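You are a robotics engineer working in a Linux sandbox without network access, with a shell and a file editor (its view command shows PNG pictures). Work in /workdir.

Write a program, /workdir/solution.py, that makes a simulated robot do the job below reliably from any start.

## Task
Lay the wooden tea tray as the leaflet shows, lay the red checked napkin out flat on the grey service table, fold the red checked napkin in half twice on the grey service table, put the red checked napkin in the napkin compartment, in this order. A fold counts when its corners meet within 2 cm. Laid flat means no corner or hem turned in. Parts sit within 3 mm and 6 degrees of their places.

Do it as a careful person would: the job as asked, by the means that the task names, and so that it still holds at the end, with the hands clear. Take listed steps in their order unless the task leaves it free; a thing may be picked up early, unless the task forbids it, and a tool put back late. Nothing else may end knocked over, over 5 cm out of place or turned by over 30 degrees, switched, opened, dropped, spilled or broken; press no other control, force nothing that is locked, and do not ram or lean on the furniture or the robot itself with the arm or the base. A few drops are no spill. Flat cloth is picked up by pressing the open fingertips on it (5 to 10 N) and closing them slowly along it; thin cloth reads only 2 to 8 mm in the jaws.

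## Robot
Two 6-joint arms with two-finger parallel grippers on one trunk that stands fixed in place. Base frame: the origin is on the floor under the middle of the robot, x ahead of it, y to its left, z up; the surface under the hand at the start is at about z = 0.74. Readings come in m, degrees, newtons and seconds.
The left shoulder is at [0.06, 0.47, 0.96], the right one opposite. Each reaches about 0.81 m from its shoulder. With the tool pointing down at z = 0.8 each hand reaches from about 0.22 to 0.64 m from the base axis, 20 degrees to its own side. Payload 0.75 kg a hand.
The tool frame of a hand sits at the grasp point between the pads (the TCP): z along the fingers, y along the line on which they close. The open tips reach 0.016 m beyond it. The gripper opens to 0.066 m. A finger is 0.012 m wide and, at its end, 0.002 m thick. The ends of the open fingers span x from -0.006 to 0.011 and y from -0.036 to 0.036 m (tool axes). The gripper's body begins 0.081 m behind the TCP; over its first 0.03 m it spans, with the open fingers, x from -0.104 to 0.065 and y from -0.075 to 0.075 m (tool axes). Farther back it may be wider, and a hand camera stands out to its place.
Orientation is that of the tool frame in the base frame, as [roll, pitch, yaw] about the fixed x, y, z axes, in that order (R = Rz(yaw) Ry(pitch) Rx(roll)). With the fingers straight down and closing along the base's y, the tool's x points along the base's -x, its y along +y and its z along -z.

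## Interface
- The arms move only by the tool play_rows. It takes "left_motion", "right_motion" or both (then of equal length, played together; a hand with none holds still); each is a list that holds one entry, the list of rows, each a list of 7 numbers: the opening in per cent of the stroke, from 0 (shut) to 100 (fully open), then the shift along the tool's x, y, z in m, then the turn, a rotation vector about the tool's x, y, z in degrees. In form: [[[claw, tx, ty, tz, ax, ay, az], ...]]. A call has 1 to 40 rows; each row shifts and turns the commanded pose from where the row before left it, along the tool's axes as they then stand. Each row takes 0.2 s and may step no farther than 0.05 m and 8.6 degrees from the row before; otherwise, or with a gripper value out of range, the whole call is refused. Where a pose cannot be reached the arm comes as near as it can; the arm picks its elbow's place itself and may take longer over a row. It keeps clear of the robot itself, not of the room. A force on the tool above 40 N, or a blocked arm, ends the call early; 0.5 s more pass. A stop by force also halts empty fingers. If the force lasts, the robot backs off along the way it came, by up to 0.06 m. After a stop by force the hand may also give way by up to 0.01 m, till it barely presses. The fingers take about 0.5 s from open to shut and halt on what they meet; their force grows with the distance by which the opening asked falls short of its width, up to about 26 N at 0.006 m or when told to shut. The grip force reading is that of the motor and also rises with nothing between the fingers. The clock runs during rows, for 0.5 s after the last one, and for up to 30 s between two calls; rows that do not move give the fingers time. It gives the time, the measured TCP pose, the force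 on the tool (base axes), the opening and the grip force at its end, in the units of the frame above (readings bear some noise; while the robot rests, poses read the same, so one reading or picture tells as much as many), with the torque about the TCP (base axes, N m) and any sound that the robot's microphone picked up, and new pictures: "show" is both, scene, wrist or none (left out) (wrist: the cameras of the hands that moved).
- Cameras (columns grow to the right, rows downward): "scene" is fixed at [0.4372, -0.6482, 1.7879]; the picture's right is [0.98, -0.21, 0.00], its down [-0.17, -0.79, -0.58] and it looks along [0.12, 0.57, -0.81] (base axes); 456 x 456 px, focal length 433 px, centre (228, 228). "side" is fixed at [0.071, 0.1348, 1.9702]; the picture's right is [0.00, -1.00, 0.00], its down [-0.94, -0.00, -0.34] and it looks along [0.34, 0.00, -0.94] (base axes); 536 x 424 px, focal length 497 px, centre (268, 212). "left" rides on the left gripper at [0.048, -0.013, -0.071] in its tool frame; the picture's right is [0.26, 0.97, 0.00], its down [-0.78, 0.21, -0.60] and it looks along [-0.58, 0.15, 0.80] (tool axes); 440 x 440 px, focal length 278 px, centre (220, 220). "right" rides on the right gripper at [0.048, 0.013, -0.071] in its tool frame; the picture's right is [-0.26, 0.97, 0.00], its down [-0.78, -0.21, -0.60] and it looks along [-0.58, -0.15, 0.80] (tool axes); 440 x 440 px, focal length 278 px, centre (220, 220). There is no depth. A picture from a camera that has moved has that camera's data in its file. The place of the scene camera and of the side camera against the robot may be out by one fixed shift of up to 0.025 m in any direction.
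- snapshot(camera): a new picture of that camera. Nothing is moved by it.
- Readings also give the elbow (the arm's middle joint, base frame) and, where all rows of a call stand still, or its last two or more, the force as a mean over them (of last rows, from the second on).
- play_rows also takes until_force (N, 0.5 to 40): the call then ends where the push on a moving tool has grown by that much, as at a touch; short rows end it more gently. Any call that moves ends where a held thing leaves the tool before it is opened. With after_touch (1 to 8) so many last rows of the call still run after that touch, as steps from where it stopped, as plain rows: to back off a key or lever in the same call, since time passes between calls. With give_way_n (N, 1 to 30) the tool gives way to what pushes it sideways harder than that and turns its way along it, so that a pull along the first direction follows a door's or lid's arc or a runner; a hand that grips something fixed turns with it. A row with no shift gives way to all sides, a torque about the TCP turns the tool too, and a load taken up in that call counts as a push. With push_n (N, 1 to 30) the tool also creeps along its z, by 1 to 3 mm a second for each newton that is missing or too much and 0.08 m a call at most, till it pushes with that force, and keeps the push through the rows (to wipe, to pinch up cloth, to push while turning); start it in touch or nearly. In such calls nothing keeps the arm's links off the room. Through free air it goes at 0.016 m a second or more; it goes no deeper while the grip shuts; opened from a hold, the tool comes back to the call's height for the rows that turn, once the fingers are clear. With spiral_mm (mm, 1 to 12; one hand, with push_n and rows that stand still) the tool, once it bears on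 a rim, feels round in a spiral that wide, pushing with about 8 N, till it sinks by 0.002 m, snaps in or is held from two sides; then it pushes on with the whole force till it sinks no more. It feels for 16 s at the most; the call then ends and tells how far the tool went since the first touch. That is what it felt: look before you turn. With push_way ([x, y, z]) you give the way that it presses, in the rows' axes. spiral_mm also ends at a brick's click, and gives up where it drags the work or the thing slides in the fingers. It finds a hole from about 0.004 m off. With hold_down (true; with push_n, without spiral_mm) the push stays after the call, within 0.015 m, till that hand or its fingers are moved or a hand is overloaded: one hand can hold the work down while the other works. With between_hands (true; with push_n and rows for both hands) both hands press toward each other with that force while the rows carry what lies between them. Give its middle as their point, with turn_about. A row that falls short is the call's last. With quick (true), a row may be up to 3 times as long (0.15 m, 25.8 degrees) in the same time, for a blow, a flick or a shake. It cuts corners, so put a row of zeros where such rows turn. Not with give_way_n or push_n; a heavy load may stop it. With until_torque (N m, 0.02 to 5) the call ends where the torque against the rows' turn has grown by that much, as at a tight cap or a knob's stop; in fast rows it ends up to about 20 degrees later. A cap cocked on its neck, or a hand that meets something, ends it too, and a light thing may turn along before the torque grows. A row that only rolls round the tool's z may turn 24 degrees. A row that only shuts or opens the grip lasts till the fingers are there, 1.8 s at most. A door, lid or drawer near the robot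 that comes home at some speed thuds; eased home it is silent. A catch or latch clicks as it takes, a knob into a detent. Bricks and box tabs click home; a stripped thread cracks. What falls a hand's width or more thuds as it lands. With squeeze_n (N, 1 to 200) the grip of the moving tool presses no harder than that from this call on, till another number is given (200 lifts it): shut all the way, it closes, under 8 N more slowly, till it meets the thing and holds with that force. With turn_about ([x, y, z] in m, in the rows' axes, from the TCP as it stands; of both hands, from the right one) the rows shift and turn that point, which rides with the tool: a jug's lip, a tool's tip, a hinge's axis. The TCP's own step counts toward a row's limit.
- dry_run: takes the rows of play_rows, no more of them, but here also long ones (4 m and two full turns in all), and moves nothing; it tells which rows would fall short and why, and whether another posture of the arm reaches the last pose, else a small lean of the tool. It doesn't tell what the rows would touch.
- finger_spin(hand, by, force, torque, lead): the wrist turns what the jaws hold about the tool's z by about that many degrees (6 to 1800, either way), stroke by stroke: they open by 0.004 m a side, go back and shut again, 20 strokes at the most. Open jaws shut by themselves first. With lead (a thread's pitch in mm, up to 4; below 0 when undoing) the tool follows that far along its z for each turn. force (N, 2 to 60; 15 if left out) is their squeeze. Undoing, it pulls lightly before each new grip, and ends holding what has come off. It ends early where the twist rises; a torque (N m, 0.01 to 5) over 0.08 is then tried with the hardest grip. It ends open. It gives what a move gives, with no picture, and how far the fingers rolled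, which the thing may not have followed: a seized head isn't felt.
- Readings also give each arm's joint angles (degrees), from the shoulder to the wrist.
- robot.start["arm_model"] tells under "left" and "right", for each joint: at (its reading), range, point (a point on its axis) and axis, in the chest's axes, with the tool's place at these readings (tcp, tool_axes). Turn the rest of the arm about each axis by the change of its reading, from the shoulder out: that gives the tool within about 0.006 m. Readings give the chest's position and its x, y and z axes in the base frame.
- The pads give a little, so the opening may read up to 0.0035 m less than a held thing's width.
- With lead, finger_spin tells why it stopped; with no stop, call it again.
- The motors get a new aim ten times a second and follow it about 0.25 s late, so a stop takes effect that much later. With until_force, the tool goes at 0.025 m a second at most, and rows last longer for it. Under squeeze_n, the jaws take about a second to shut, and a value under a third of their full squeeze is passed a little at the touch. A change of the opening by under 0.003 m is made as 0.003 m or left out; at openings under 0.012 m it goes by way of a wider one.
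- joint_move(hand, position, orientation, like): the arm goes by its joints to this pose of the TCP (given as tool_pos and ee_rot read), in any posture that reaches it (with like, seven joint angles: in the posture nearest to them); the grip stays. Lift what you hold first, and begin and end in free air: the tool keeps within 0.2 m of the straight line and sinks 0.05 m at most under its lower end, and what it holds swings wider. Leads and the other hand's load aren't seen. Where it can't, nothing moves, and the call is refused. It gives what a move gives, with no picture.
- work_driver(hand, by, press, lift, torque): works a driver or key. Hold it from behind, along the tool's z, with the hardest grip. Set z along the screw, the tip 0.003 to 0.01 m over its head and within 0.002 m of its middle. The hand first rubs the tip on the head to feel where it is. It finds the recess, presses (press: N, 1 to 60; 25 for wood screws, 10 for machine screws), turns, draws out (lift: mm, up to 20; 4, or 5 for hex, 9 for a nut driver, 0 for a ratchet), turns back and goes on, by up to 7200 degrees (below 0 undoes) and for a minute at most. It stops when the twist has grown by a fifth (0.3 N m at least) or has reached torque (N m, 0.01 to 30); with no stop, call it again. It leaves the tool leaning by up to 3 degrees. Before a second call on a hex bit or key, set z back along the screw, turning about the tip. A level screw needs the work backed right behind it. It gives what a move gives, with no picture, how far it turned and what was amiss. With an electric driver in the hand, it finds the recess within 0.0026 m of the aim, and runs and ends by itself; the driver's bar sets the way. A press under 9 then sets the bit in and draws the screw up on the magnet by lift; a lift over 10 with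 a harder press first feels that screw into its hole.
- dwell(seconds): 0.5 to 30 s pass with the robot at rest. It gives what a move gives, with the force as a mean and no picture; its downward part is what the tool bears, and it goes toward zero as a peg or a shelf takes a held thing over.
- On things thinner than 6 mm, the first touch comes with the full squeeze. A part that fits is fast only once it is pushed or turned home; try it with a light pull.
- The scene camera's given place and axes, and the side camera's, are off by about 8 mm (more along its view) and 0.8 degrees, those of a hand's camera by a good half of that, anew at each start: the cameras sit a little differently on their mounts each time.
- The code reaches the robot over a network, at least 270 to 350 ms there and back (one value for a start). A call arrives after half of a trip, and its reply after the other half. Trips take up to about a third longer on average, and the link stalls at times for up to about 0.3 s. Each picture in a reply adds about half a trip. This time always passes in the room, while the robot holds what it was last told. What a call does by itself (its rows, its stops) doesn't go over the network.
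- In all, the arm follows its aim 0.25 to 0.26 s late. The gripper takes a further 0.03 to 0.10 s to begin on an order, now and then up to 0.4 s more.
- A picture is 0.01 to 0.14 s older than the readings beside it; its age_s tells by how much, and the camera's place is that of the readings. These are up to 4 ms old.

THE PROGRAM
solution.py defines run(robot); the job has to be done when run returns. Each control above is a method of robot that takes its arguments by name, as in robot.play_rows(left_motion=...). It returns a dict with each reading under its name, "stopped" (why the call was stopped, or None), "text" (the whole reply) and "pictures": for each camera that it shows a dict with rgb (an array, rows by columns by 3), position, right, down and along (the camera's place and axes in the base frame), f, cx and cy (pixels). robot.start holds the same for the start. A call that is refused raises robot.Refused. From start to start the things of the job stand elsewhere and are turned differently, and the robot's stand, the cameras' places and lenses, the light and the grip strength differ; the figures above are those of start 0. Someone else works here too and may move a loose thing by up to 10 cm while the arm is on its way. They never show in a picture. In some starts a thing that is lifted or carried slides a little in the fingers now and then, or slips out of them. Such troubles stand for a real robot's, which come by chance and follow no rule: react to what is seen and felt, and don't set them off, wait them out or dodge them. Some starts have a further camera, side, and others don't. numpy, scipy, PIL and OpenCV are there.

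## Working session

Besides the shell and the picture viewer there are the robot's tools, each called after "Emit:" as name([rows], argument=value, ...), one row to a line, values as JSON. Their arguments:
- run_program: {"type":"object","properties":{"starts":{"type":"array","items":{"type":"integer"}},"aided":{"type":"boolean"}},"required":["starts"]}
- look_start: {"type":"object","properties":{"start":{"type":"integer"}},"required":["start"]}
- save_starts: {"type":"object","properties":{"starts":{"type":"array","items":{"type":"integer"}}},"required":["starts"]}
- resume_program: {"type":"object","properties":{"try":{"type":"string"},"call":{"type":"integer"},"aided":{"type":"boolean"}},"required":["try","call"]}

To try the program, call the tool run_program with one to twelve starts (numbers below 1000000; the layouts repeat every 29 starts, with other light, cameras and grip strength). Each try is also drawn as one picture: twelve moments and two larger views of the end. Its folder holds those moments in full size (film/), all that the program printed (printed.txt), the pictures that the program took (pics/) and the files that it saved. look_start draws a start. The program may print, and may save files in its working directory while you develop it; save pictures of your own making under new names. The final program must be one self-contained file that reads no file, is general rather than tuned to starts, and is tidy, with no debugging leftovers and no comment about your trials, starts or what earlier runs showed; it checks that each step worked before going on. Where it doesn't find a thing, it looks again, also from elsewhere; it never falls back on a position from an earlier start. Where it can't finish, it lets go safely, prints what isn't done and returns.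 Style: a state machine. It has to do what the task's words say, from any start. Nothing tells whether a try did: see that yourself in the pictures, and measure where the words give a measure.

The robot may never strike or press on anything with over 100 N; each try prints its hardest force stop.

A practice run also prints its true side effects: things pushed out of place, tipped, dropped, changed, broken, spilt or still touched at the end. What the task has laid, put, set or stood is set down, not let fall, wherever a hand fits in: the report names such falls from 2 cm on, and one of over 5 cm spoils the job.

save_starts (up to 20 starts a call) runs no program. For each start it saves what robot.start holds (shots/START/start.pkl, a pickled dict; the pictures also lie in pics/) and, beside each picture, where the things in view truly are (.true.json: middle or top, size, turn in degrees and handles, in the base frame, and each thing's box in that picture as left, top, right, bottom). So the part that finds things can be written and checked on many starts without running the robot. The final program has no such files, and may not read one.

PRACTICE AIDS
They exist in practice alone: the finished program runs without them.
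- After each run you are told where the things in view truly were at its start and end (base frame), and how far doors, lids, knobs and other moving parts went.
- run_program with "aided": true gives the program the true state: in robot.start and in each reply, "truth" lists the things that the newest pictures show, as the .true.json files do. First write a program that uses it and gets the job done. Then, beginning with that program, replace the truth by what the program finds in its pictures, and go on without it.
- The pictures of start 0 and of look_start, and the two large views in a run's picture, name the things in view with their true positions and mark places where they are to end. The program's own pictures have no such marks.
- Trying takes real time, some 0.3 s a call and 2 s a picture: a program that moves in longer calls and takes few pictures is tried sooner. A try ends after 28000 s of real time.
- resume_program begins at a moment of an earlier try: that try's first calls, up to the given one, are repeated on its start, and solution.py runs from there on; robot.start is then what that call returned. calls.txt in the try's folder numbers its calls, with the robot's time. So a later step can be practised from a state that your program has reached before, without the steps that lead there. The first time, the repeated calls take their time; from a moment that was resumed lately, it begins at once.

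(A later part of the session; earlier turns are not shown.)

View /workdir/view/a.png

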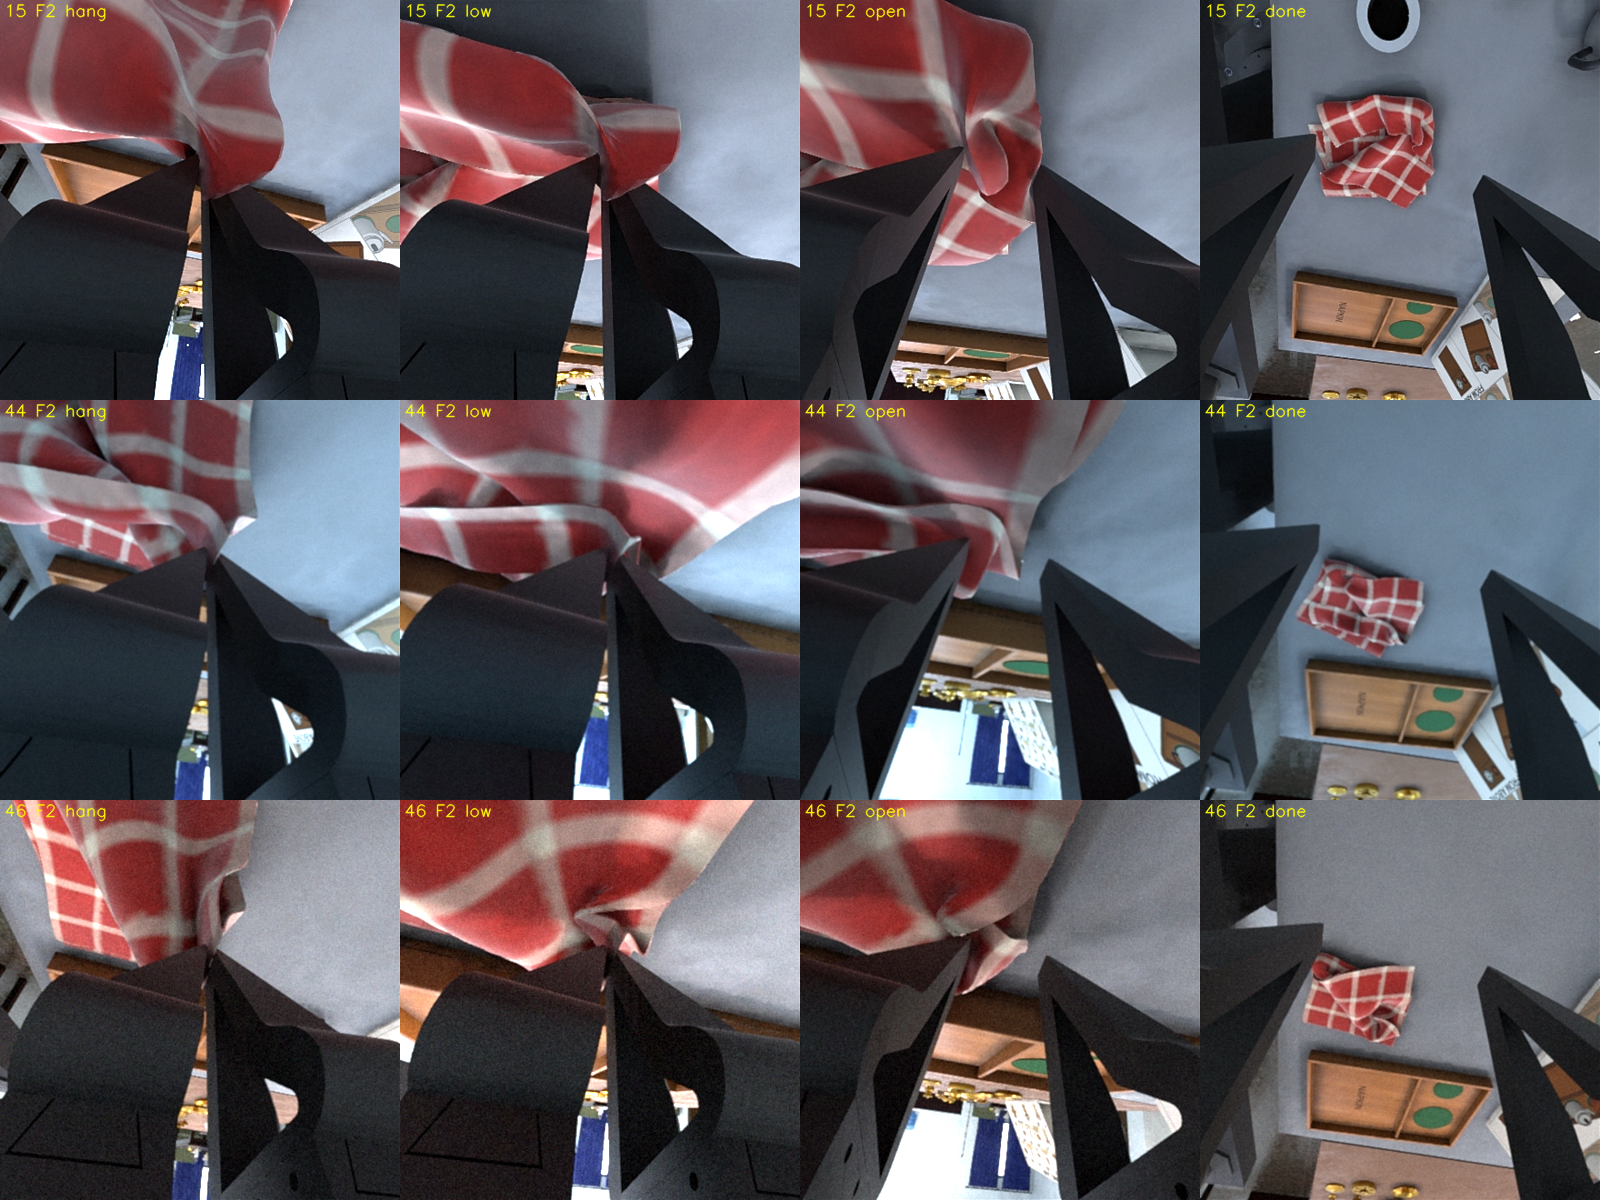

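```bash
cd /workdir/dev; wc -l src/*.py *.py; cat src/a_base.py src/b_edges.py
```

```text
    93 src/a_base.py
   145 src/b_edges.py
    46 src/c_fingers.py
   175 src/d_arms.py
    98 src/e_tray.py
    92 src/f_napkin.py
   126 src/g_folding.py
    23 src/h_parts.py
    91 src/i_handling.py
    42 src/y_job.py
    12 calls.py
    92 common.py
    20 err2.py
    15 err_model.py
    67 fingers_ba.py
    28 fric.py
    32 harness.py
    16 kin0.py
     2 lib.py
    33 mock.py
    13 phases.py
    60 probe_base.py
    21 resid.py
    20 show.py
    14 shw.py
    28 slack.py
    22 t_cloth.py
    38 tray_ba.py
    99 xp.py
   119 xq.py
   106 xt.py
    17 zoom.py
  1805 total
"""Lays the tea tray, folds the napkin twice and puts it in its compartment.

Lengths are in metres and angles in degrees, in the robot's base frame unless said otherwise.
"""
from dataclasses import dataclass, field, replace
from itertools import product

import cv2
import numpy as np
from scipy import ndimage
from scipy.optimize import least_squares
from scipy.spatial.transform import Rotation

HANDS = ("left", "right")
UP = np.array([0.0, 0.0, 1.0])
TABLE_Z = 0.74


class Trouble(Exception):
    """A step did not work out; the state machine decides what follows."""


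# ---------------------------------------------------------------- geometry

def turn(vector):
    return Rotation.from_rotvec(vector, degrees=True).as_matrix()


def turn_vector(matrix):
    return Rotation.from_matrix(matrix).as_rotvec(degrees=True)


def spin(angle):
    return turn(angle * UP)


def norm(vector):
    return float(np.linalg.norm(vector))


def unit(vector):
    return vector / np.maximum(np.linalg.norm(vector, axis=-1, keepdims=True), 1e-12)


def wrap(angle, period=360.0):
    return (angle + period / 2) % period - period / 2


def bearing(vector):
    return float(np.degrees(np.arctan2(vector[1], vector[0])))


def heading(angle):
    a = np.radians(angle)
    return np.stack([np.cos(a), np.sin(a), 0 * a], -1)


def at_height(point, z):
    return np.array([point[0], point[1], z])


def level(vector):
    return at_height(vector, 0.0)


def tilt_between(a, b):
    """The shortest turn that takes direction a to direction b, as a rotation vector."""
    axis = np.cross(a, b)
    return unit(axis) * np.degrees(np.arctan2(norm(axis), a @ b))


@dataclass
class Pose:
    p: np.ndarray
    R: np.ndarray = field(default_factory=lambda: np.eye(3))

    def __matmul__(self, other):
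        return Pose(self.p + self.R @ other.p, self.R @ other.R)

    def __call__(self, points):
        return self.p + np.asarray(points) @ self.R.T

    def inverse(self):
        return Pose(-self.R.T @ self.p, self.R.T)

    def shifted(self, by):
        return Pose(self.p + by, self.R)

    def raised(self, by):
        return self.shifted(by * UP)

    def turned(self, R, about):
        return Pose(about + R @ (self.p - about), R @ self.R)


# ---------------------------------------------------------------- pictures and edge models

LIGHT, GREEN, WARM = 0, 1, 2


class View:
    """A picture with the pose of its camera (x right, y down, z along the view)."""

    def __init__(self, picture, camera=None):
        axes = np.stack([picture[k] for k in ("right", "down", "along")], 1)
        self.camera = camera or Pose(np.array(picture["position"], float), axes)
        self.picture, self.rgb = picture, picture["rgb"]
        self.f = picture["f"]
        self.centre = np.array([picture["cx"], picture["cy"]]) - 0.5
        self.clear = np.ones(self.rgb.shape[:2], np.float32)
        r, g, b = np.moveaxis(cv2.GaussianBlur(self.rgb.astype(np.float32), (0, 0), 0.7), 2, 0)
        total = r + g + b
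        scale = max(float(np.percentile(total, 70)), 60.0)
        self.channels = [total / scale, 3 * (g - r) / scale, 3 * (r - b) / scale]

    def project(self, points):
        local = (np.asarray(points) - self.camera.p) @ self.camera.R
        return self.centre + self.f * local[..., :2] / np.maximum(local[..., 2:], 1e-3)

    def on_plane(self, pixels, z):
        flat = (np.asarray(pixels, float) - self.centre) / self.f
        rays = np.concatenate([flat, np.ones_like(flat[..., :1])], -1) @ self.camera.R.T
        return self.camera.p + rays * (z - self.camera.p[2]) / np.minimum(rays[..., 2:], -1e-3)

    def sees(self, points):
        return sample(self.clear, self.project(points)) > 0.99


def sample(image, pixels, outside=0.0):
    """Bilinear values of an image at an array of pixel positions."""
    where = [pixels[..., 1], pixels[..., 0]]
    return ndimage.map_coordinates(image, where, order=1, cval=outside)


@dataclass
class Outline:
    """Points on a thing's edges; a channel rises (sign 1), falls (-1) or does either (0) along `across`."""
    points: np.ndarray
    along: np.ndarray
    across: np.ndarray
    sign: np.ndarray
    channel: np.ndarray

    def __add__(self, other):
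        return Outline(*(np.concatenate(pair) for pair in zip(vars(self).values(), vars(other).values())))

    def __getitem__(self, chosen):
        return Outline(*(values[chosen] for values in vars(self).values()))


def ring(radius, z, sign, channel=LIGHT, centre=(0.0, 0.0), count=60):
    angles = np.arange(count) * 360.0 / count
    return Outline(at_height(centre, z) + radius * heading(angles), heading(angles + 90), heading(angles),
                   np.full(count, sign), np.full(count, channel))


def segment(start, end, across, sign, channel=LIGHT, count=20):
    start, end = np.array(start, float), np.array(end, float)
    points = start + (np.arange(count)[:, None] + 0.5) / count * (end - start)
    return Outline(points, np.tile(unit(end - start), (count, 1)), np.tile(np.array(across, float), (count, 1)),
                   np.full(count, sign), np.full(count, channel))


def edge_profiles(view, outline, pose, reach):
    """How strongly the picture changes at half-pixel steps across each projected outline point."""
    pixels = view.project(pose(outline.points))
    tangent = unit(view.project(pose(outline.points + 1e-4 * outline.along)) - pixels)
    normal = tangent[:, ::-1] * [1, -1]
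    outward = view.project(pose(outline.points + 1e-4 * outline.across)) - pixels
    normal *= np.where(np.sum(normal * outward, 1) < 0, -1, 1)[:, None]
    steps = np.arange(-reach - 1.5, reach + 1.51, 0.5)
    grid = pixels[:, None] + steps[:, None] * normal[:, None]
    values = np.zeros(grid.shape[:2])
    for channel in np.unique(outline.channel):
        rows = outline.channel == channel
        for side in (-1, 0, 1):
            values[rows] += sample(view.channels[channel], grid[rows] + side * tangent[rows, None]) / 3
    slope = values[:, 4:] - values[:, :-4]
    slope = np.where(outline.sign[:, None] == 0, np.abs(slope), slope * outline.sign[:, None])
    clear = ndimage.minimum_filter1d(sample(view.clear, grid), 7, axis=1)[:, 2:-2] > 0.99
    return pixels, normal, steps[2:-2], slope * clear, clear[:, clear.shape[1] // 2]


def nearest_edges(view, outline, pose, reach):
    """For each outline point: the edge found near it, its normal, its strength, and whether it is in view."""
    pixels, normal, steps, slope, visible = edge_profiles(view, outline, pose, reach)
    inner = slope[:, 1:-1]
    peaks = (inner >= slope[:, :-2]) & (inner > slope[:, 2:])
    appeal = peaks * np.sqrt(np.maximum(inner, 0)) * np.exp(-0.5 * (steps[1:-1] / (0.7 * reach)) ** 2)
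    rows, best = np.arange(len(pixels)), np.argmax(appeal, 1) + 1
    before, peak, after = (slope[rows, best + k] for k in (-1, 0, 1))
    offset = steps[best] + 0.25 * np.clip((before - after) / np.minimum(before - 2 * peak + after, -1e-9), -1, 1)
    strength = np.where(appeal.max(1) > 0, peak, 0.0)
    return pixels + offset[:, None] * normal, normal, strength, visible


@dataclass
class Fit:
    """A fitted pose, the shares of the outline that were confirmed and in view, and the confirming edges."""
    pose: Pose
    support: float
    seen: float
    points: np.ndarray
    edges: np.ndarray
    normal: np.ndarray


def fit_outline(view, shape, start, spread, reaches, prior=None):
    """Moves and turns a model until its outline lies on the picture's edges.

    shape(pose) gives the outline; spread holds the prior's widths (three shifts, three turns).
    """
    prior, pose = prior or start, start
    spread = np.maximum(np.array(spread, float), 1e-7)
    probe = np.array([1e-4] * 3 + [0.05] * 3)

    def varied(base, change):
        return Pose(base.p + change[:3], turn(change[3:]) @ base.R)

    for reach in reaches:
        outline = shape(pose)
        edges, normal, strength, visible = nearest_edges(view, outline, pose, reach)
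        trust = np.clip(strength / 0.08, 0, 1) ** 2

        def misses(candidate):
            return np.sum((view.project(candidate(outline.points)) - edges) * normal, 1)

        now = misses(pose)
        slopes = np.stack([(misses(varied(pose, d)) - now) / d.sum() for d in np.diag(probe)], 1) * spread
        drift = np.r_[pose.p - prior.p, turn_vector(pose.R @ prior.R.T)] / spread
        change = np.zeros(6)
        for width in np.geomspace(reach, max(0.15 * reach, 0.45), 5):
            weight = trust / (1 + ((now + slopes @ change) / width) ** 2) ** 2
            normal_matrix = (slopes.T * weight) @ slopes + np.eye(6)
            change = -np.linalg.solve(normal_matrix, (slopes.T * weight) @ now + drift)
        pose = varied(pose, change * spread)
    hits = (np.abs(misses(pose)) < 0.9) & (strength > 0.035) & visible
    return Fit(pose, hits.sum() / max(visible.sum(), 1), visible.mean(), outline.points[hits], edges[hits], normal[hits])
```

```bash
cd /workdir/dev; cat src/c_fingers.py src/d_arms.py
```

```text
# ---------------------------------------------------------------- the hand as its camera sees it

FULL_OPENING = 0.066
TIP = np.array([0.003, 0.0, 0.015])     # middle between the finger ends, in the tool frame


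def finger_outline(opening):
    """The straight silhouette edges near both finger ends, in the tool frame."""
    parts = []
    for side in (1, -1):
        def at(x, y, z):
            return x, side * (opening / 2 + y), z
        parts += [segment(at(0.0085, 0.0025, 0.014), at(0.0146, 0.0155, -0.016), (1, 0, 0), 1, count=20),
                  segment(at(-0.00185, 0.0001, 0.014), at(-0.01615, 0.004, -0.026), (0, -side, 0), 1, count=24),
                  segment(at(0.007, 0.0, 0.0151), at(-0.001, 0.0, 0.01495), (0, -side, 0), 1, count=8)]
    return sum(parts[1:], parts[0])


def hide_fingers(view, tool, opening):
    """Marks the parts of a hand camera's picture that the fingers cover."""
    mask = np.zeros(view.clear.shape, np.uint8)
    tip = [(0.0083, 0.0, 0.015), (0.0083, 0.0022, 0.015), (-0.0016, 0.0, 0.015), (-0.0016, 0.0022, 0.015)]
    shank = [(0.0185, 0.024, -0.035), (0.0185, 0.0, -0.035), (-0.025, 0.0065, -0.051), (-0.025, 0.03, -0.051)]
    root = [(0.0185, 0.0, -0.029), (0.0185, 0.06, -0.029), (0.02, 0.0, -0.06), (-0.03, 0.008, -0.075),
            (-0.03, 0.06, -0.075), (0.02, 0.06, -0.06)]
    for side in (1, -1):
        for corners in (tip + shank, root):
            points = (np.array(corners) + [0, opening / 2, 0]) * [1, side, 1]
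            hull = cv2.convexHull(np.round(view.project(tool(points))).astype(np.int32))
            cv2.fillConvexPoly(mask, hull, 1)
    view.clear = 1 - cv2.dilate(mask, np.ones((5, 5), np.uint8)).astype(np.float32)


def locate_camera(picture, given_mount, opening):
    """The true place of a hand camera in the tool frame, from where it sees the fingers."""
    view, outline, still = View(picture, given_mount), finger_outline(opening), Pose(np.zeros(3))
    smooth = cv2.GaussianBlur(view.channels[LIGHT], (0, 0), 1.5)
    normal = edge_profiles(view, outline, still, 1)[1]
    shifts = np.stack(np.meshgrid(*[np.arange(-0.012, 0.0121, 0.001)] * 3), -1).reshape(-1, 1, 3)
    pixels = view.project(outline.points + shifts)
    rise = np.clip(sample(smooth, pixels + normal) - sample(smooth, pixels - normal), -0.1, 0.1).sum(1)
    fit = fit_outline(view, lambda _: outline, Pose(shifts[np.argmax(rise), 0]),
                      [0.004] * 3 + [0.4] * 3, (6, 4, 2, 2), still)
    return fit.pose.inverse() @ given_mount, fit.support


# ---------------------------------------------------------------- the arms

UPPER_ARM, FOREARM, HAND_LENGTH = 0.3059, 0.3, 0.2
SHOULDERS = {"left": np.array([0.06, 0.47, 0.96]), "right": np.array([0.06, -0.47, 0.96])}
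DOWN = np.diag([-1.0, 1.0, -1.0])
TOOL_IN_WRIST = np.array([[0.0, 0.0, 1.0], [0.0, 1.0, 0.0], [-1.0, 0.0, 0.0]])


def joints_of(hand, pose):
    """Waist, upper arm elevation, elbow bend, forearm roll, wrist pitch and wrist roll for a tool pose."""
    wrist = pose.p - HAND_LENGTH * pose.R[:, 2] - SHOULDERS[hand]
    span = min(norm(wrist), UPPER_ARM + FOREARM - 1e-4)
    elevation = np.degrees(np.arcsin(unit(wrist)[2])
                           + np.arccos((UPPER_ARM ** 2 + span ** 2 - FOREARM ** 2) / (2 * UPPER_ARM * span)))
    bend = np.degrees(np.arccos((span ** 2 - UPPER_ARM ** 2 - FOREARM ** 2) / (2 * UPPER_ARM * FOREARM)))
    forearm = spin(bearing(wrist)) @ turn([0, bend - elevation, 0])
    wrist_angles = Rotation.from_matrix(forearm.T @ pose.R @ TOOL_IN_WRIST.T).as_euler("XYX", degrees=True)
    return np.r_[bearing(wrist), elevation, bend, wrist_angles]


def pose_of(hand, joints):
    waist, elevation, bend = joints[:3]
    upper = spin(waist) @ turn([0, -elevation, 0])
    forearm = upper @ turn([0, bend, 0])
    R = forearm @ Rotation.from_euler("XYX", joints[3:], degrees=True).as_matrix() @ TOOL_IN_WRIST
    return Pose(SHOULDERS[hand] + UPPER_ARM * upper[:, 0] + FOREARM * forearm[:, 0] + HAND_LENGTH * R[:, 2], R)


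def within_reach(hand, pose):
    """Whether the arm takes this pose with some room left in every joint."""
    waist, elevation, bend, roll, pitch, wrist_roll = joints_of(hand, pose)
    return (abs(waist) < 110 and 12 < elevation < 125 and 27 < bend < 150
            and abs(roll) < 100 and 18 < pitch < 119 and abs(wrist_roll) < 165)


def joint_lag(joints, direction):
    """How far the command has to lead the joints against sag and friction, by the way each last moved."""
    lever = np.cos(np.radians(joints[1]))
    friction = np.array([0.1, 0.39 + 0.55 * lever, 0.34, 0.15, 0.17, 0.1])
    return np.array([0, lever, 0, 0, 0, 0]) + friction * direction


def hand_axes(hand, point, lean=0.0, roll=0.0):
    """Fingers down, leaning away from the shoulder towards a point, rolled about their own axis."""
    return spin(bearing(point - SHOULDERS[hand])) @ turn([0, -lean, 0]) @ spin(roll) @ DOWN


def between(hand, start, end, share):
    """A pose on the straight way between two; wide turns go the way round that the wrist allows."""
    point, change = start.p + share * (end.p - start.p), turn_vector(end.R @ start.R.T)
    first, last = joints_of(hand, start), joints_of(hand, end)
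    if norm(change) > 60 or abs(last[5] - first[5]) > 120:
        return Pose(point, pose_of(hand, first + share * (last - first)).R)
    return Pose(point, turn(share * change) @ start.R)


def fine_enough(poses, step):
    return all(norm(b.p - a.p) <= step and norm(turn_vector(b.R @ a.R.T)) <= 6 for a, b in zip(poses, poses[1:]))


class Arm:
    """One arm: its latest readings, its calibration and the state of its joints' friction."""

    def __init__(self, hand, start):
        self.hand = hand
        self.offsets, self.shift = np.zeros(6), np.zeros(3)
        self.direction = np.zeros(6)
        self.claw = FULL_OPENING
        self.read(start)
        given = self.reading.inverse() @ View(start["pictures"][hand]).camera
        self.given_mount = self.mount = Pose(given.p, turn(turn_vector(given.R)))

    def read(self, reply):
        angles = Rotation.from_euler("xyz", reply[self.hand + "_ee_rot"], degrees=True)
        self.reading = Pose(np.array(reply[self.hand + "_tool_pos"], float), angles.as_matrix())
        self.opening = reply[self.hand + "_grip_width"]
        self.squeeze = reply[self.hand + "_finger_force"]
        self.force = np.array(reply[self.hand + "_wrist_force"], float)

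    def corrected(self, reading):
        return pose_of(self.hand, joints_of(self.hand, reading) + self.offsets).shifted(self.shift)

    @property
    def pose(self):
        return self.corrected(self.reading)

    def view(self, picture):
        view = View(picture, self.pose @ self.mount)
        hide_fingers(view, self.pose, self.opening)
        return view

    def rows(self, poses, openings):
        """The rows that take the tool through these true poses, and the joints' direction after each."""
        joints, direction = joints_of(self.hand, self.reading), self.direction
        command = pose_of(self.hand, joints + joint_lag(joints, direction))
        rows, directions = [], []
        for pose, opening in zip(poses, openings):
            wanted = joints_of(self.hand, pose.shifted(-self.shift)) - self.offsets
            direction, joints = np.clip(direction + (wanted - joints) / 0.06, -1, 1), wanted
            following = pose_of(self.hand, joints + joint_lag(joints, direction))
            step, command = command.inverse() @ following, following
            rows.append([100 * opening / FULL_OPENING, *step.p, *turn_vector(step.R)])
            directions.append(direction)
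        return np.round(rows, 6), directions


class Rig:
    """The two arms and the calls that move them. Poses are true poses of the tool, by hand."""

    def __init__(self, robot):
        self.robot = robot
        self.arms = {hand: Arm(hand, robot.start) for hand in HANDS}
        self.views = {}

    def __getitem__(self, hand):
        return self.arms[hand]

    def play(self, rows, show=False, **options):
        """Plays rows by hand; gives the reason if the call was stopped."""
        motions = {hand + "_motion": [np.asarray(rows[hand], float).tolist()] for hand in rows}
        reply = self.robot.play_rows(**motions, show="wrist" if show else "none", **options)
        for arm in self.arms.values():
            arm.read(reply)
        for hand in rows:
            self[hand].claw = rows[hand][-1][0] / 100 * FULL_OPENING
        self.views = {hand: self[hand].view(picture) for hand, picture in reply["pictures"].items()}
        return reply["stopped"]

    def follow(self, paths, opening=None, step=0.03, rest=0, show=False, **options):
        """Takes the hands through their lists of poses in step with each other."""
        poses = {hand: [self[hand].pose] for hand in paths}
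        for leg in zip(*paths.values()):
            count = 1
            while True:
                legs = {hand: [between(hand, poses[hand][-1], end, share) for share in np.linspace(0, 1, count + 1)]
                        for hand, end in zip(paths, leg)}
                if count > 120 or all(fine_enough(part, step) for part in legs.values()):
                    break
                count += 1 + count // 4
            for hand in paths:
                poses[hand] += legs[hand][1:]
        rows, directions = {}, {}
        for hand in paths:
            arm, route = self[hand], poses[hand][1:] + rest * poses[hand][-1:]
            rows[hand], directions[hand] = arm.rows(route, [arm.claw if opening is None else opening] * len(route))
        total = len(route)
        for part in np.array_split(np.arange(total), -(-total // 40)):
            stopped = self.play({hand: rows[hand][part] for hand in paths}, show and part[-1] == total - 1, **options)
            for hand in paths:
                self[hand].direction = directions[hand][part[-1]]
            if stopped:
                return stopped
        return None

    def go(self, hand, *poses, **options):
        return self.follow({hand: poses}, **options)

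    def settle(self, goals, within=0.001, tries=5, **options):
        """Repeats a move until the readings agree with the goals."""
        for _ in range(tries):
            away = {hand: [goal] for hand, goal in goals.items() if norm(self[hand].pose.p - goal.p) > within
                    or norm(turn_vector(self[hand].pose.R @ goal.R.T)) > 500 * within}
            if not away or self.follow(away, rest=1, **options):
                return

    def grip(self, hands, opening, rows=3, **options):
        """Opens or shuts the fingers evenly over so many rows, with the hands at rest."""
        ramps = {hand: np.linspace(self[hand].claw, opening, rows + 1)[1:] for hand in hands}
        return self.play({hand: [[100 * width / FULL_OPENING] + 6 * [0] for width in ramp]
                          for hand, ramp in ramps.items()}, **options)

    def look(self, hand):
        return self[hand].view(self.robot.snapshot(camera=hand)["pictures"][hand])
```

```bash
cd /workdir/dev; cat src/e_tray.py src/f_napkin.py src/g_folding.py
```

```text
# ---------------------------------------------------------------- the tray, and calibration on it

TRAY_HALF, TRAY_HEIGHT, TRAY_FLOOR, MAT_TOP = (0.176, 0.123), 0.026, 0.006, 0.008
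LARGE_MAT, SMALL_MAT = np.array([0.103, -0.036, MAT_TOP]), np.array([0.103, 0.074, MAT_TOP])
MAT_RADII = (0.046, 0.031)
COMPARTMENT, COMPARTMENT_HALF = np.array([-0.069, 0.0, TRAY_FLOOR]), (0.1, 0.116)


class Plan:
    """A grid on a level plane onto which pictures are laid flat; rows run along x, columns along y."""

    def __init__(self, low, high, cell, z=TABLE_Z):
        self.low, self.cell = at_height(low, z), cell
        counts = np.round((np.array(high[:2]) - low[:2]) / cell).astype(int)
        self.points = self.at(np.moveaxis(np.indices(counts), 0, -1))

    def at(self, cells):
        cells = np.asarray(cells, float)
        return self.low + self.cell * np.concatenate([cells, 0 * cells[..., :1]], -1)

    def cells(self, points):
        return (np.asarray(points) - self.low)[..., :2] / self.cell

    def laid(self, view, image):
        return sample(image, view.project(self.points)).astype(np.float32)


def tray_outline(pose, view):
    eye = pose.inverse()(view.camera.p)
    outline = (ring(MAT_RADII[0], MAT_TOP, -1, GREEN, LARGE_MAT) + ring(MAT_RADII[1], MAT_TOP, -1, GREEN, SMALL_MAT, 40))
    for axis in (0, 1):
        for side in (1, -1):
            out, half_side = side * np.eye(3)[axis], TRAY_HALF[1 - axis] * np.eye(3)[1 - axis]
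            middle = out * TRAY_HALF[axis] + UP * (0.0 if eye @ out > TRAY_HALF[axis] else TRAY_HEIGHT)
            outline += segment(middle - half_side, middle + half_side, out, -1, WARM, 30)
    return outline


def spot_tray(view, near, span):
    """The tray's rough pose in one picture: two green discs on a wooden oblong."""
    plan = Plan(near[:2] - span - 0.22, near[:2] + span + 0.22, 0.005, TABLE_Z + MAT_TOP)
    green = plan.laid(view, np.clip(view.channels[GREEN] / 0.3, -1, 1) * view.clear)
    local = Plan(np.array([-0.22, -0.22]), np.array([0.225, 0.225]), plan.cell).points * [1, 1, 0]
    best = (-np.inf, None)
    for yaw in range(-180, 180, 5):
        points = local @ spin(yaw)
        on_mat = sum(np.linalg.norm((points - mat)[..., :2], axis=-1) < radius
                     for mat, radius in zip((LARGE_MAT, SMALL_MAT), MAT_RADII))
        beyond = np.max(np.abs(points[..., :2]) - TRAY_HALF, -1)
        pattern = 5.0 * on_mat - 1.0 * (beyond < 0) + 1.0 * (np.abs(beyond - 0.0125) < 0.0125)
        match = cv2.matchTemplate(green, pattern.astype(np.float32), cv2.TM_CCORR)
        cell = np.unravel_index(np.argmax(match), match.shape)
        if match[cell] > best[0]:
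            best = match[cell], Pose(at_height(plan.at(cell) + 0.22, TABLE_Z), spin(yaw))
    return best[1]


def fit_tray(view, start, reaches=(16, 12, 8, 6, 4, 3, 2)):
    return fit_outline(view, lambda pose: tray_outline(pose, view), start, [0.015] * 3 + [4] * 3, reaches)


def calibrate(rig, sightings, tray):
    """Finds the joint offsets of the arms, and the tray's pose, that explain all sightings of the tray."""
    usual = [[0.3, 0.1, 0.8], [0.5, 0.15, 0.8], [0.3, 0.45, 0.8], [0.5, 0.4, 0.8]]
    spread = np.array([1.0, 1.0, 1.0, 3.0, 2.0, 2.0, 0.006, 0.006, 0.006])

    def applied(x):
        for hand, values in zip(HANDS, x[3:].reshape(2, 9) * spread):
            rig[hand].offsets, rig[hand].shift = values[:6], values[6:]
        return Pose(tray.p + [0.01 * x[0], 0.01 * x[1], 0], spin(x[2]) @ tray.R)

    def misses(x):
        pose, found = applied(x), [0.1 * x[:3], x[3:]]
        for hand, reading, view, fit in sightings:
            view.camera = rig[hand].corrected(reading) @ rig[hand].mount
            miss = np.sum((view.project(pose(fit.points)) - fit.edges) * fit.normal, 1)
            found.append(miss * 10 / np.sqrt(len(miss)))
        for hand, side in zip(HANDS, (1, -1)):
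            for point in np.array(usual) * [1, side, 1]:
                found.append((rig[hand].corrected(Pose(point, DOWN)).p - point) / 0.006)
        return np.concatenate(found)

    start = np.concatenate([np.zeros(3)] + [np.r_[rig[hand].offsets, rig[hand].shift] / spread for hand in HANDS])
    return applied(least_squares(misses, start, max_nfev=8).x)


def viewpoint(arm, target, distance, lean, roll, lowest=TABLE_Z + 0.15):
    """A tool pose that puts a point just above the middle of the hand's picture, leaning no more than it has to."""
    ray = arm.mount.R @ unit(np.array([0.0, -0.2, 1.0]))
    for tried in range(lean, 70, 3):
        axes = hand_axes(arm.hand, target, tried, roll)
        pose = Pose(target - axes @ (arm.mount.p + distance * ray), axes)
        pose = pose.raised(max(lowest - pose.p[2], 0.0))
        if within_reach(arm.hand, pose):
            return pose
    return None


# ---------------------------------------------------------------- seeing the napkin

NAPKIN_SIDE = 0.322


def disc(radius):
    size = 2 * int(round(radius)) + 1
    return cv2.getStructuringElement(cv2.MORPH_ELLIPSE, (size, size))


def largest_patch(mask):
    labels, count = ndimage.label(mask)
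    if count == 0:
        return mask.astype(bool)
    return labels == 1 + np.argmax(np.bincount(labels.ravel())[1:])


def red_and_pale(view, plan, clear):
    """Two maps over a plan, each 1 at its threshold: the napkin's red checks, and its pale stripes and hem."""
    smooth = np.log(cv2.GaussianBlur(view.rgb.astype(np.float32), (0, 0), 0.8) + 4)
    pixels = view.project(plan.points)
    colour = np.dstack([sample(smooth[..., k], pixels) for k in range(3)])
    r, g, b = np.moveaxis(colour, 2, 0)
    rough = ((r - g) - 1.5 * np.maximum(g - b, 0) > 0.3) & clear
    gap = plan.cell * ndimage.distance_transform_edt(~(rough | ((r - b > 0.35) & clear)))
    around = (gap > 0.015) & (gap < 0.05) & clear
    table = np.median(colour[around], 0) if around.any() else np.full(3, np.median(g))
    r, g, b = np.moveaxis(colour - table, 2, 0)
    return ((r - g) - 2 * np.maximum(g - b, 0)) / 0.35, (r + (r - g) - 2 * np.maximum(g - b - 0.1, 0)) / 0.35


class Cloth:
    """The napkin's footprint on a level plane round a point, put together from one or more pictures."""

    def __init__(self, views, near, span=0.36, z=TABLE_Z + 0.001):
        self.plan = plan = Plan(near[:2] - span, near[:2] + span, 0.0015, z)
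        weight, red, pale = 1e-6, 0.0, 0.0
        for view in views:
            sight, clear = plan.points - view.camera.p, plan.laid(view, view.clear) > 0.99
            share = clear * (-sight[..., 2] / np.sum(sight ** 2, -1) ** 1.5) ** 2
            maps = np.clip(red_and_pale(view, plan, clear), -1, 2)
            weight, red, pale = weight + share, red + share * maps[0], pale + share * maps[1]
        self.seen, self.red, self.pale = weight > 1e-3, red / weight, pale / weight
        checks = cv2.morphologyEx((self.red > 1).astype(np.uint8), cv2.MORPH_OPEN, disc(1))
        core = largest_patch(cv2.morphologyEx(checks, cv2.MORPH_CLOSE, disc(7)))
        border = (ndimage.distance_transform_edt(~core) < 0.02 / plan.cell) & (self.pale > 1)
        whole = cv2.morphologyEx((core | border).astype(np.uint8), cv2.MORPH_CLOSE, disc(2))
        self.mask = ndimage.binary_fill_holes(largest_patch(cv2.morphologyEx(whole, cv2.MORPH_OPEN, disc(2))))
        self.area = self.mask.sum() * plan.cell ** 2
        if self.area < 0.001:
            raise Trouble("the napkin is not in sight")
        contour = max(cv2.findContours(self.mask.astype(np.uint8), cv2.RETR_EXTERNAL, cv2.CHAIN_APPROX_NONE)[0], key=len)
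        self.rim = plan.at(contour[:, 0, ::-1])
        self.centre = plan.points[self.mask].mean(0)
        self.yaw = wrap(cv2.minAreaRect(self.rim[:, :2].astype(np.float32))[2], 90)
        self.corners = np.array([self.corner(self.yaw + diagonal) for diagonal in (45, 135, 225, 315)])

    def corner(self, diagonal):
        """Where the two stretches of the rim meet that run up to its farthest point along a bearing."""
        tip = self.rim[np.argmax(self.rim @ heading(diagonal))]
        away = self.rim - tip
        distance, side = np.linalg.norm(away, axis=1), away @ heading(diagonal + 90)
        normals, offsets = [], []
        for sign in (1, -1):
            points = self.rim[(distance > 0.008) & (distance < 0.05) & (sign * side > 0), :2]
            if len(points) < 5:
                return tip
            normal = np.linalg.svd(points - points.mean(0), full_matrices=False)[2][1]
            normals.append(normal)
            offsets.append(normal @ points.mean(0))
        crossing = at_height(np.linalg.lstsq(np.array(normals), np.array(offsets), rcond=None)[0], tip[2])
        return crossing if norm(crossing - tip) < 0.01 else tip

    def edge(self, start, way, breadth=0.025):
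        """How far the cloth reaches from a point along a direction, and how wide a red strip runs along it there.

        The strip is the lower of two layers, showing beyond the pale hem of the upper one.
        """
        steps = np.arange(-0.08, 0.4, 0.0005)
        across = np.linspace(-breadth, breadth, 21)[:, None, None] * np.cross(UP, way)
        cells = self.plan.cells(start + steps[:, None] * way + across)[..., ::-1]
        inside = sample(self.mask.astype(np.float32), cells) > 0.5
        lines, last = np.arange(len(cells)), np.max(np.arange(len(steps)) * inside, 1)
        beyond = cells[lines, np.minimum(last + 10, len(steps) - 1)]
        lines = lines[(last > 50) & (sample(self.seen.astype(np.float32), beyond) > 0.99)]
        if len(lines) < 4:
            raise Trouble("an edge of the napkin is hidden")
        inward = np.median(sample(self.red, cells[lines[:, None], last[lines, None] - np.arange(6, 50)]), 0)
        hem = inward < 0.6 * np.maximum.accumulate(np.maximum(inward, 1.5))
        return float(np.median(steps[last[lines]])), 0.0005 * (6 + np.argmax(np.r_[hem, True]))


# ---------------------------------------------------------------- handling the napkin

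def facing(forward, lean):
    """Tool axes with the camera behind, the fingers leaning forward, and the jaws closing across that."""
    return spin(forward) @ turn([0, -lean, 0]) @ DOWN


def toe(axes):
    """The point between the finger ends that meets the table first, in the tool frame."""
    return TIP - [0.005 * np.clip(axes[2, 0] / 0.1, -1, 1), 0, 0]


def standing_on(point, axes):
    return Pose(point - axes @ toe(axes), axes)


@dataclass
class Span:
    """Both hands on one line over the table, the left one ahead along its bearing, the jaws closing across it."""
    centre: np.ndarray
    bearing: float
    length: float
    leans: tuple
    cameras_inward: tuple = (False, False)

    def outward(self, hand):
        return heading(self.bearing) * (1 if hand == "left" else -1)

    def end(self, hand, height=0.0):
        return at_height(self.centre + self.length / 2 * self.outward(hand), TABLE_Z + height)

    def through(self, left, right):
        return replace(self, centre=(left + right) / 2, bearing=bearing(left - right), length=norm(level(left - right)))

    def upright(self, hand, height=0.0):
        """A hand's pose at its end of the line, with both fingertips equally high."""
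        index, outward = HANDS.index(hand), self.outward(hand)
        lean = self.leans[index]
        return standing_on(self.end(hand, height), facing(bearing(outward), -lean) if self.cameras_inward[index]
                           else facing(bearing(-outward), lean))

    def pose(self, hand, height):
        """The same, rolled about the line no more than the hand's reach demands."""
        upright = self.upright(hand, height)
        rolled = (upright.turned(turn(roll * self.outward(hand)), self.end(hand, height))
                  for roll in sorted(range(-55, 56), key=abs))
        return next((pose for pose in rolled if within_reach(hand, pose)), upright)

    def poses(self, height):
        return {hand: self.pose(hand, height) for hand in HANDS}


def press_down(rig, goals, opening, push):
    """Sets the open fingertips on the cloth, both of a hand equally; gives the options that keep them pressed."""
    rig.settle({hand: goal.raised(0.014) for hand, goal in goals.items()}, within=0.0015, tries=2)
    paths = {}
    for hand, goal in goals.items():
        outward = unit(level(goal.p - SHOULDERS[hand]))
        braced = goal.turned(turn(0.8 * np.cross(UP, outward)), goal(TIP))
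        paths[hand] = [goal.raised(0.006), braced.shifted(-0.003 * outward - 0.004 * UP)]
    rig.follow(paths, step=0.005, rest=1)
    pressed = {"push_n": push, "push_way": unit(sum(-goal.R[2] for goal in goals.values())).tolist()}
    rig.grip(goals, opening, 3, **pressed)
    level_fingers(rig, goals, pressed)
    return pressed


def level_fingers(rig, goals, pressed):
    """Rocks the pressed hands until the line between the fingertips slopes as in the goal poses."""
    for _ in range(2):
        errors = {hand: turn_vector(goals[hand].R @ rig[hand].pose.R.T) @ unit(np.cross(goals[hand].R[:, 1], UP))
                  for hand in goals}
        if max(map(abs, errors.values())) < 0.25:
            return
        rows = {}
        for hand, error in errors.items():
            axes, claw = rig[hand].pose.R, 100 * rig[hand].claw / FULL_OPENING
            roll = axes.T @ unit(np.cross(axes[:, 1], UP)) * (error + 0.2 * np.sign(error)) * (abs(error) >= 0.25)
            rows[hand] = [[claw, *(TIP - turn(roll) @ TIP), *roll]] + 2 * [[claw] + 6 * [0]]
        rig.play(rows, **pressed)


def gather(rig, hands, pressed, pinned=None):
    """Shuts the pressed fingers slowly; with `pinned`, the finger on that side stays where it is."""
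    rows = {}
    for hand in hands:
        widths = np.r_[np.linspace(rig[hand].claw, 0.0125, 9), 0.004, 0.004]
        toward = np.zeros(3) if pinned is None else rig[hand].pose.R.T @ pinned
        rows[hand] = [[100 * after / FULL_OPENING * (after > 0.01), *toward * (before - after) / 2, 0, 0, 0]
                      for before, after in zip(widths, widths[1:])]
        rig[hand].direction[1] = -1
    rig.play(rows, **pressed)


def look_at_edges(rig, span, opening):
    """Hovers low over both ends of a span; gives for each the cloth's edge and the breadth of its bare lower layer."""
    rig.follow({hand: [span.pose(hand, 0.12), span.pose(hand, 0.055)] for hand in HANDS}, opening, rest=1, show=True)
    found, views = {}, dict(rig.views)
    for hand in HANDS:
        end, outward, pictures = span.end(hand), span.outward(hand), [views[hand]]
        for aside in (0.025, -0.025, None):
            try:
                reach, strip = Cloth(pictures, end, 0.1).edge(end, outward, 0.018)
                break
            except Trouble:
                if aside is None:
                    raise
                rig.go(hand, span.pose(hand, 0.08).shifted(aside * outward), rest=1, show=True)
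                pictures.append(rig.views[hand])
        found[hand] = end + reach * outward, strip
    return found


def lay_down(rig, span, way, travel):
    """Draws the hanging napkin along the table until the hands arrive at the span, and lets go of it."""
    stations = [replace(span, centre=span.centre - share * travel * way).poses(height)
                for share, height in ((1, 0.152), (0.67, 0.125), (0.42, 0.085), (0.17, 0.035), (0, 0.012))]
    rig.follow({hand: [stations[0][hand]] for hand in HANDS}, step=0.02, rest=2)
    rig.follow({hand: [station[hand] for station in stations[1:]] for hand in HANDS}, step=0.02, rest=1)
    held = {hand: rig[hand].opening for hand in HANDS}
    rig.grip(HANDS, 0.022, 1)
    rig.follow({hand: [stations[-1][hand].shifted(ahead * way + up * UP)
                       for ahead, up in ((0.012, 0.006), (0.03, 0.025), (0.02, 0.13))] for hand in HANDS}, step=0.012)
    return held
```

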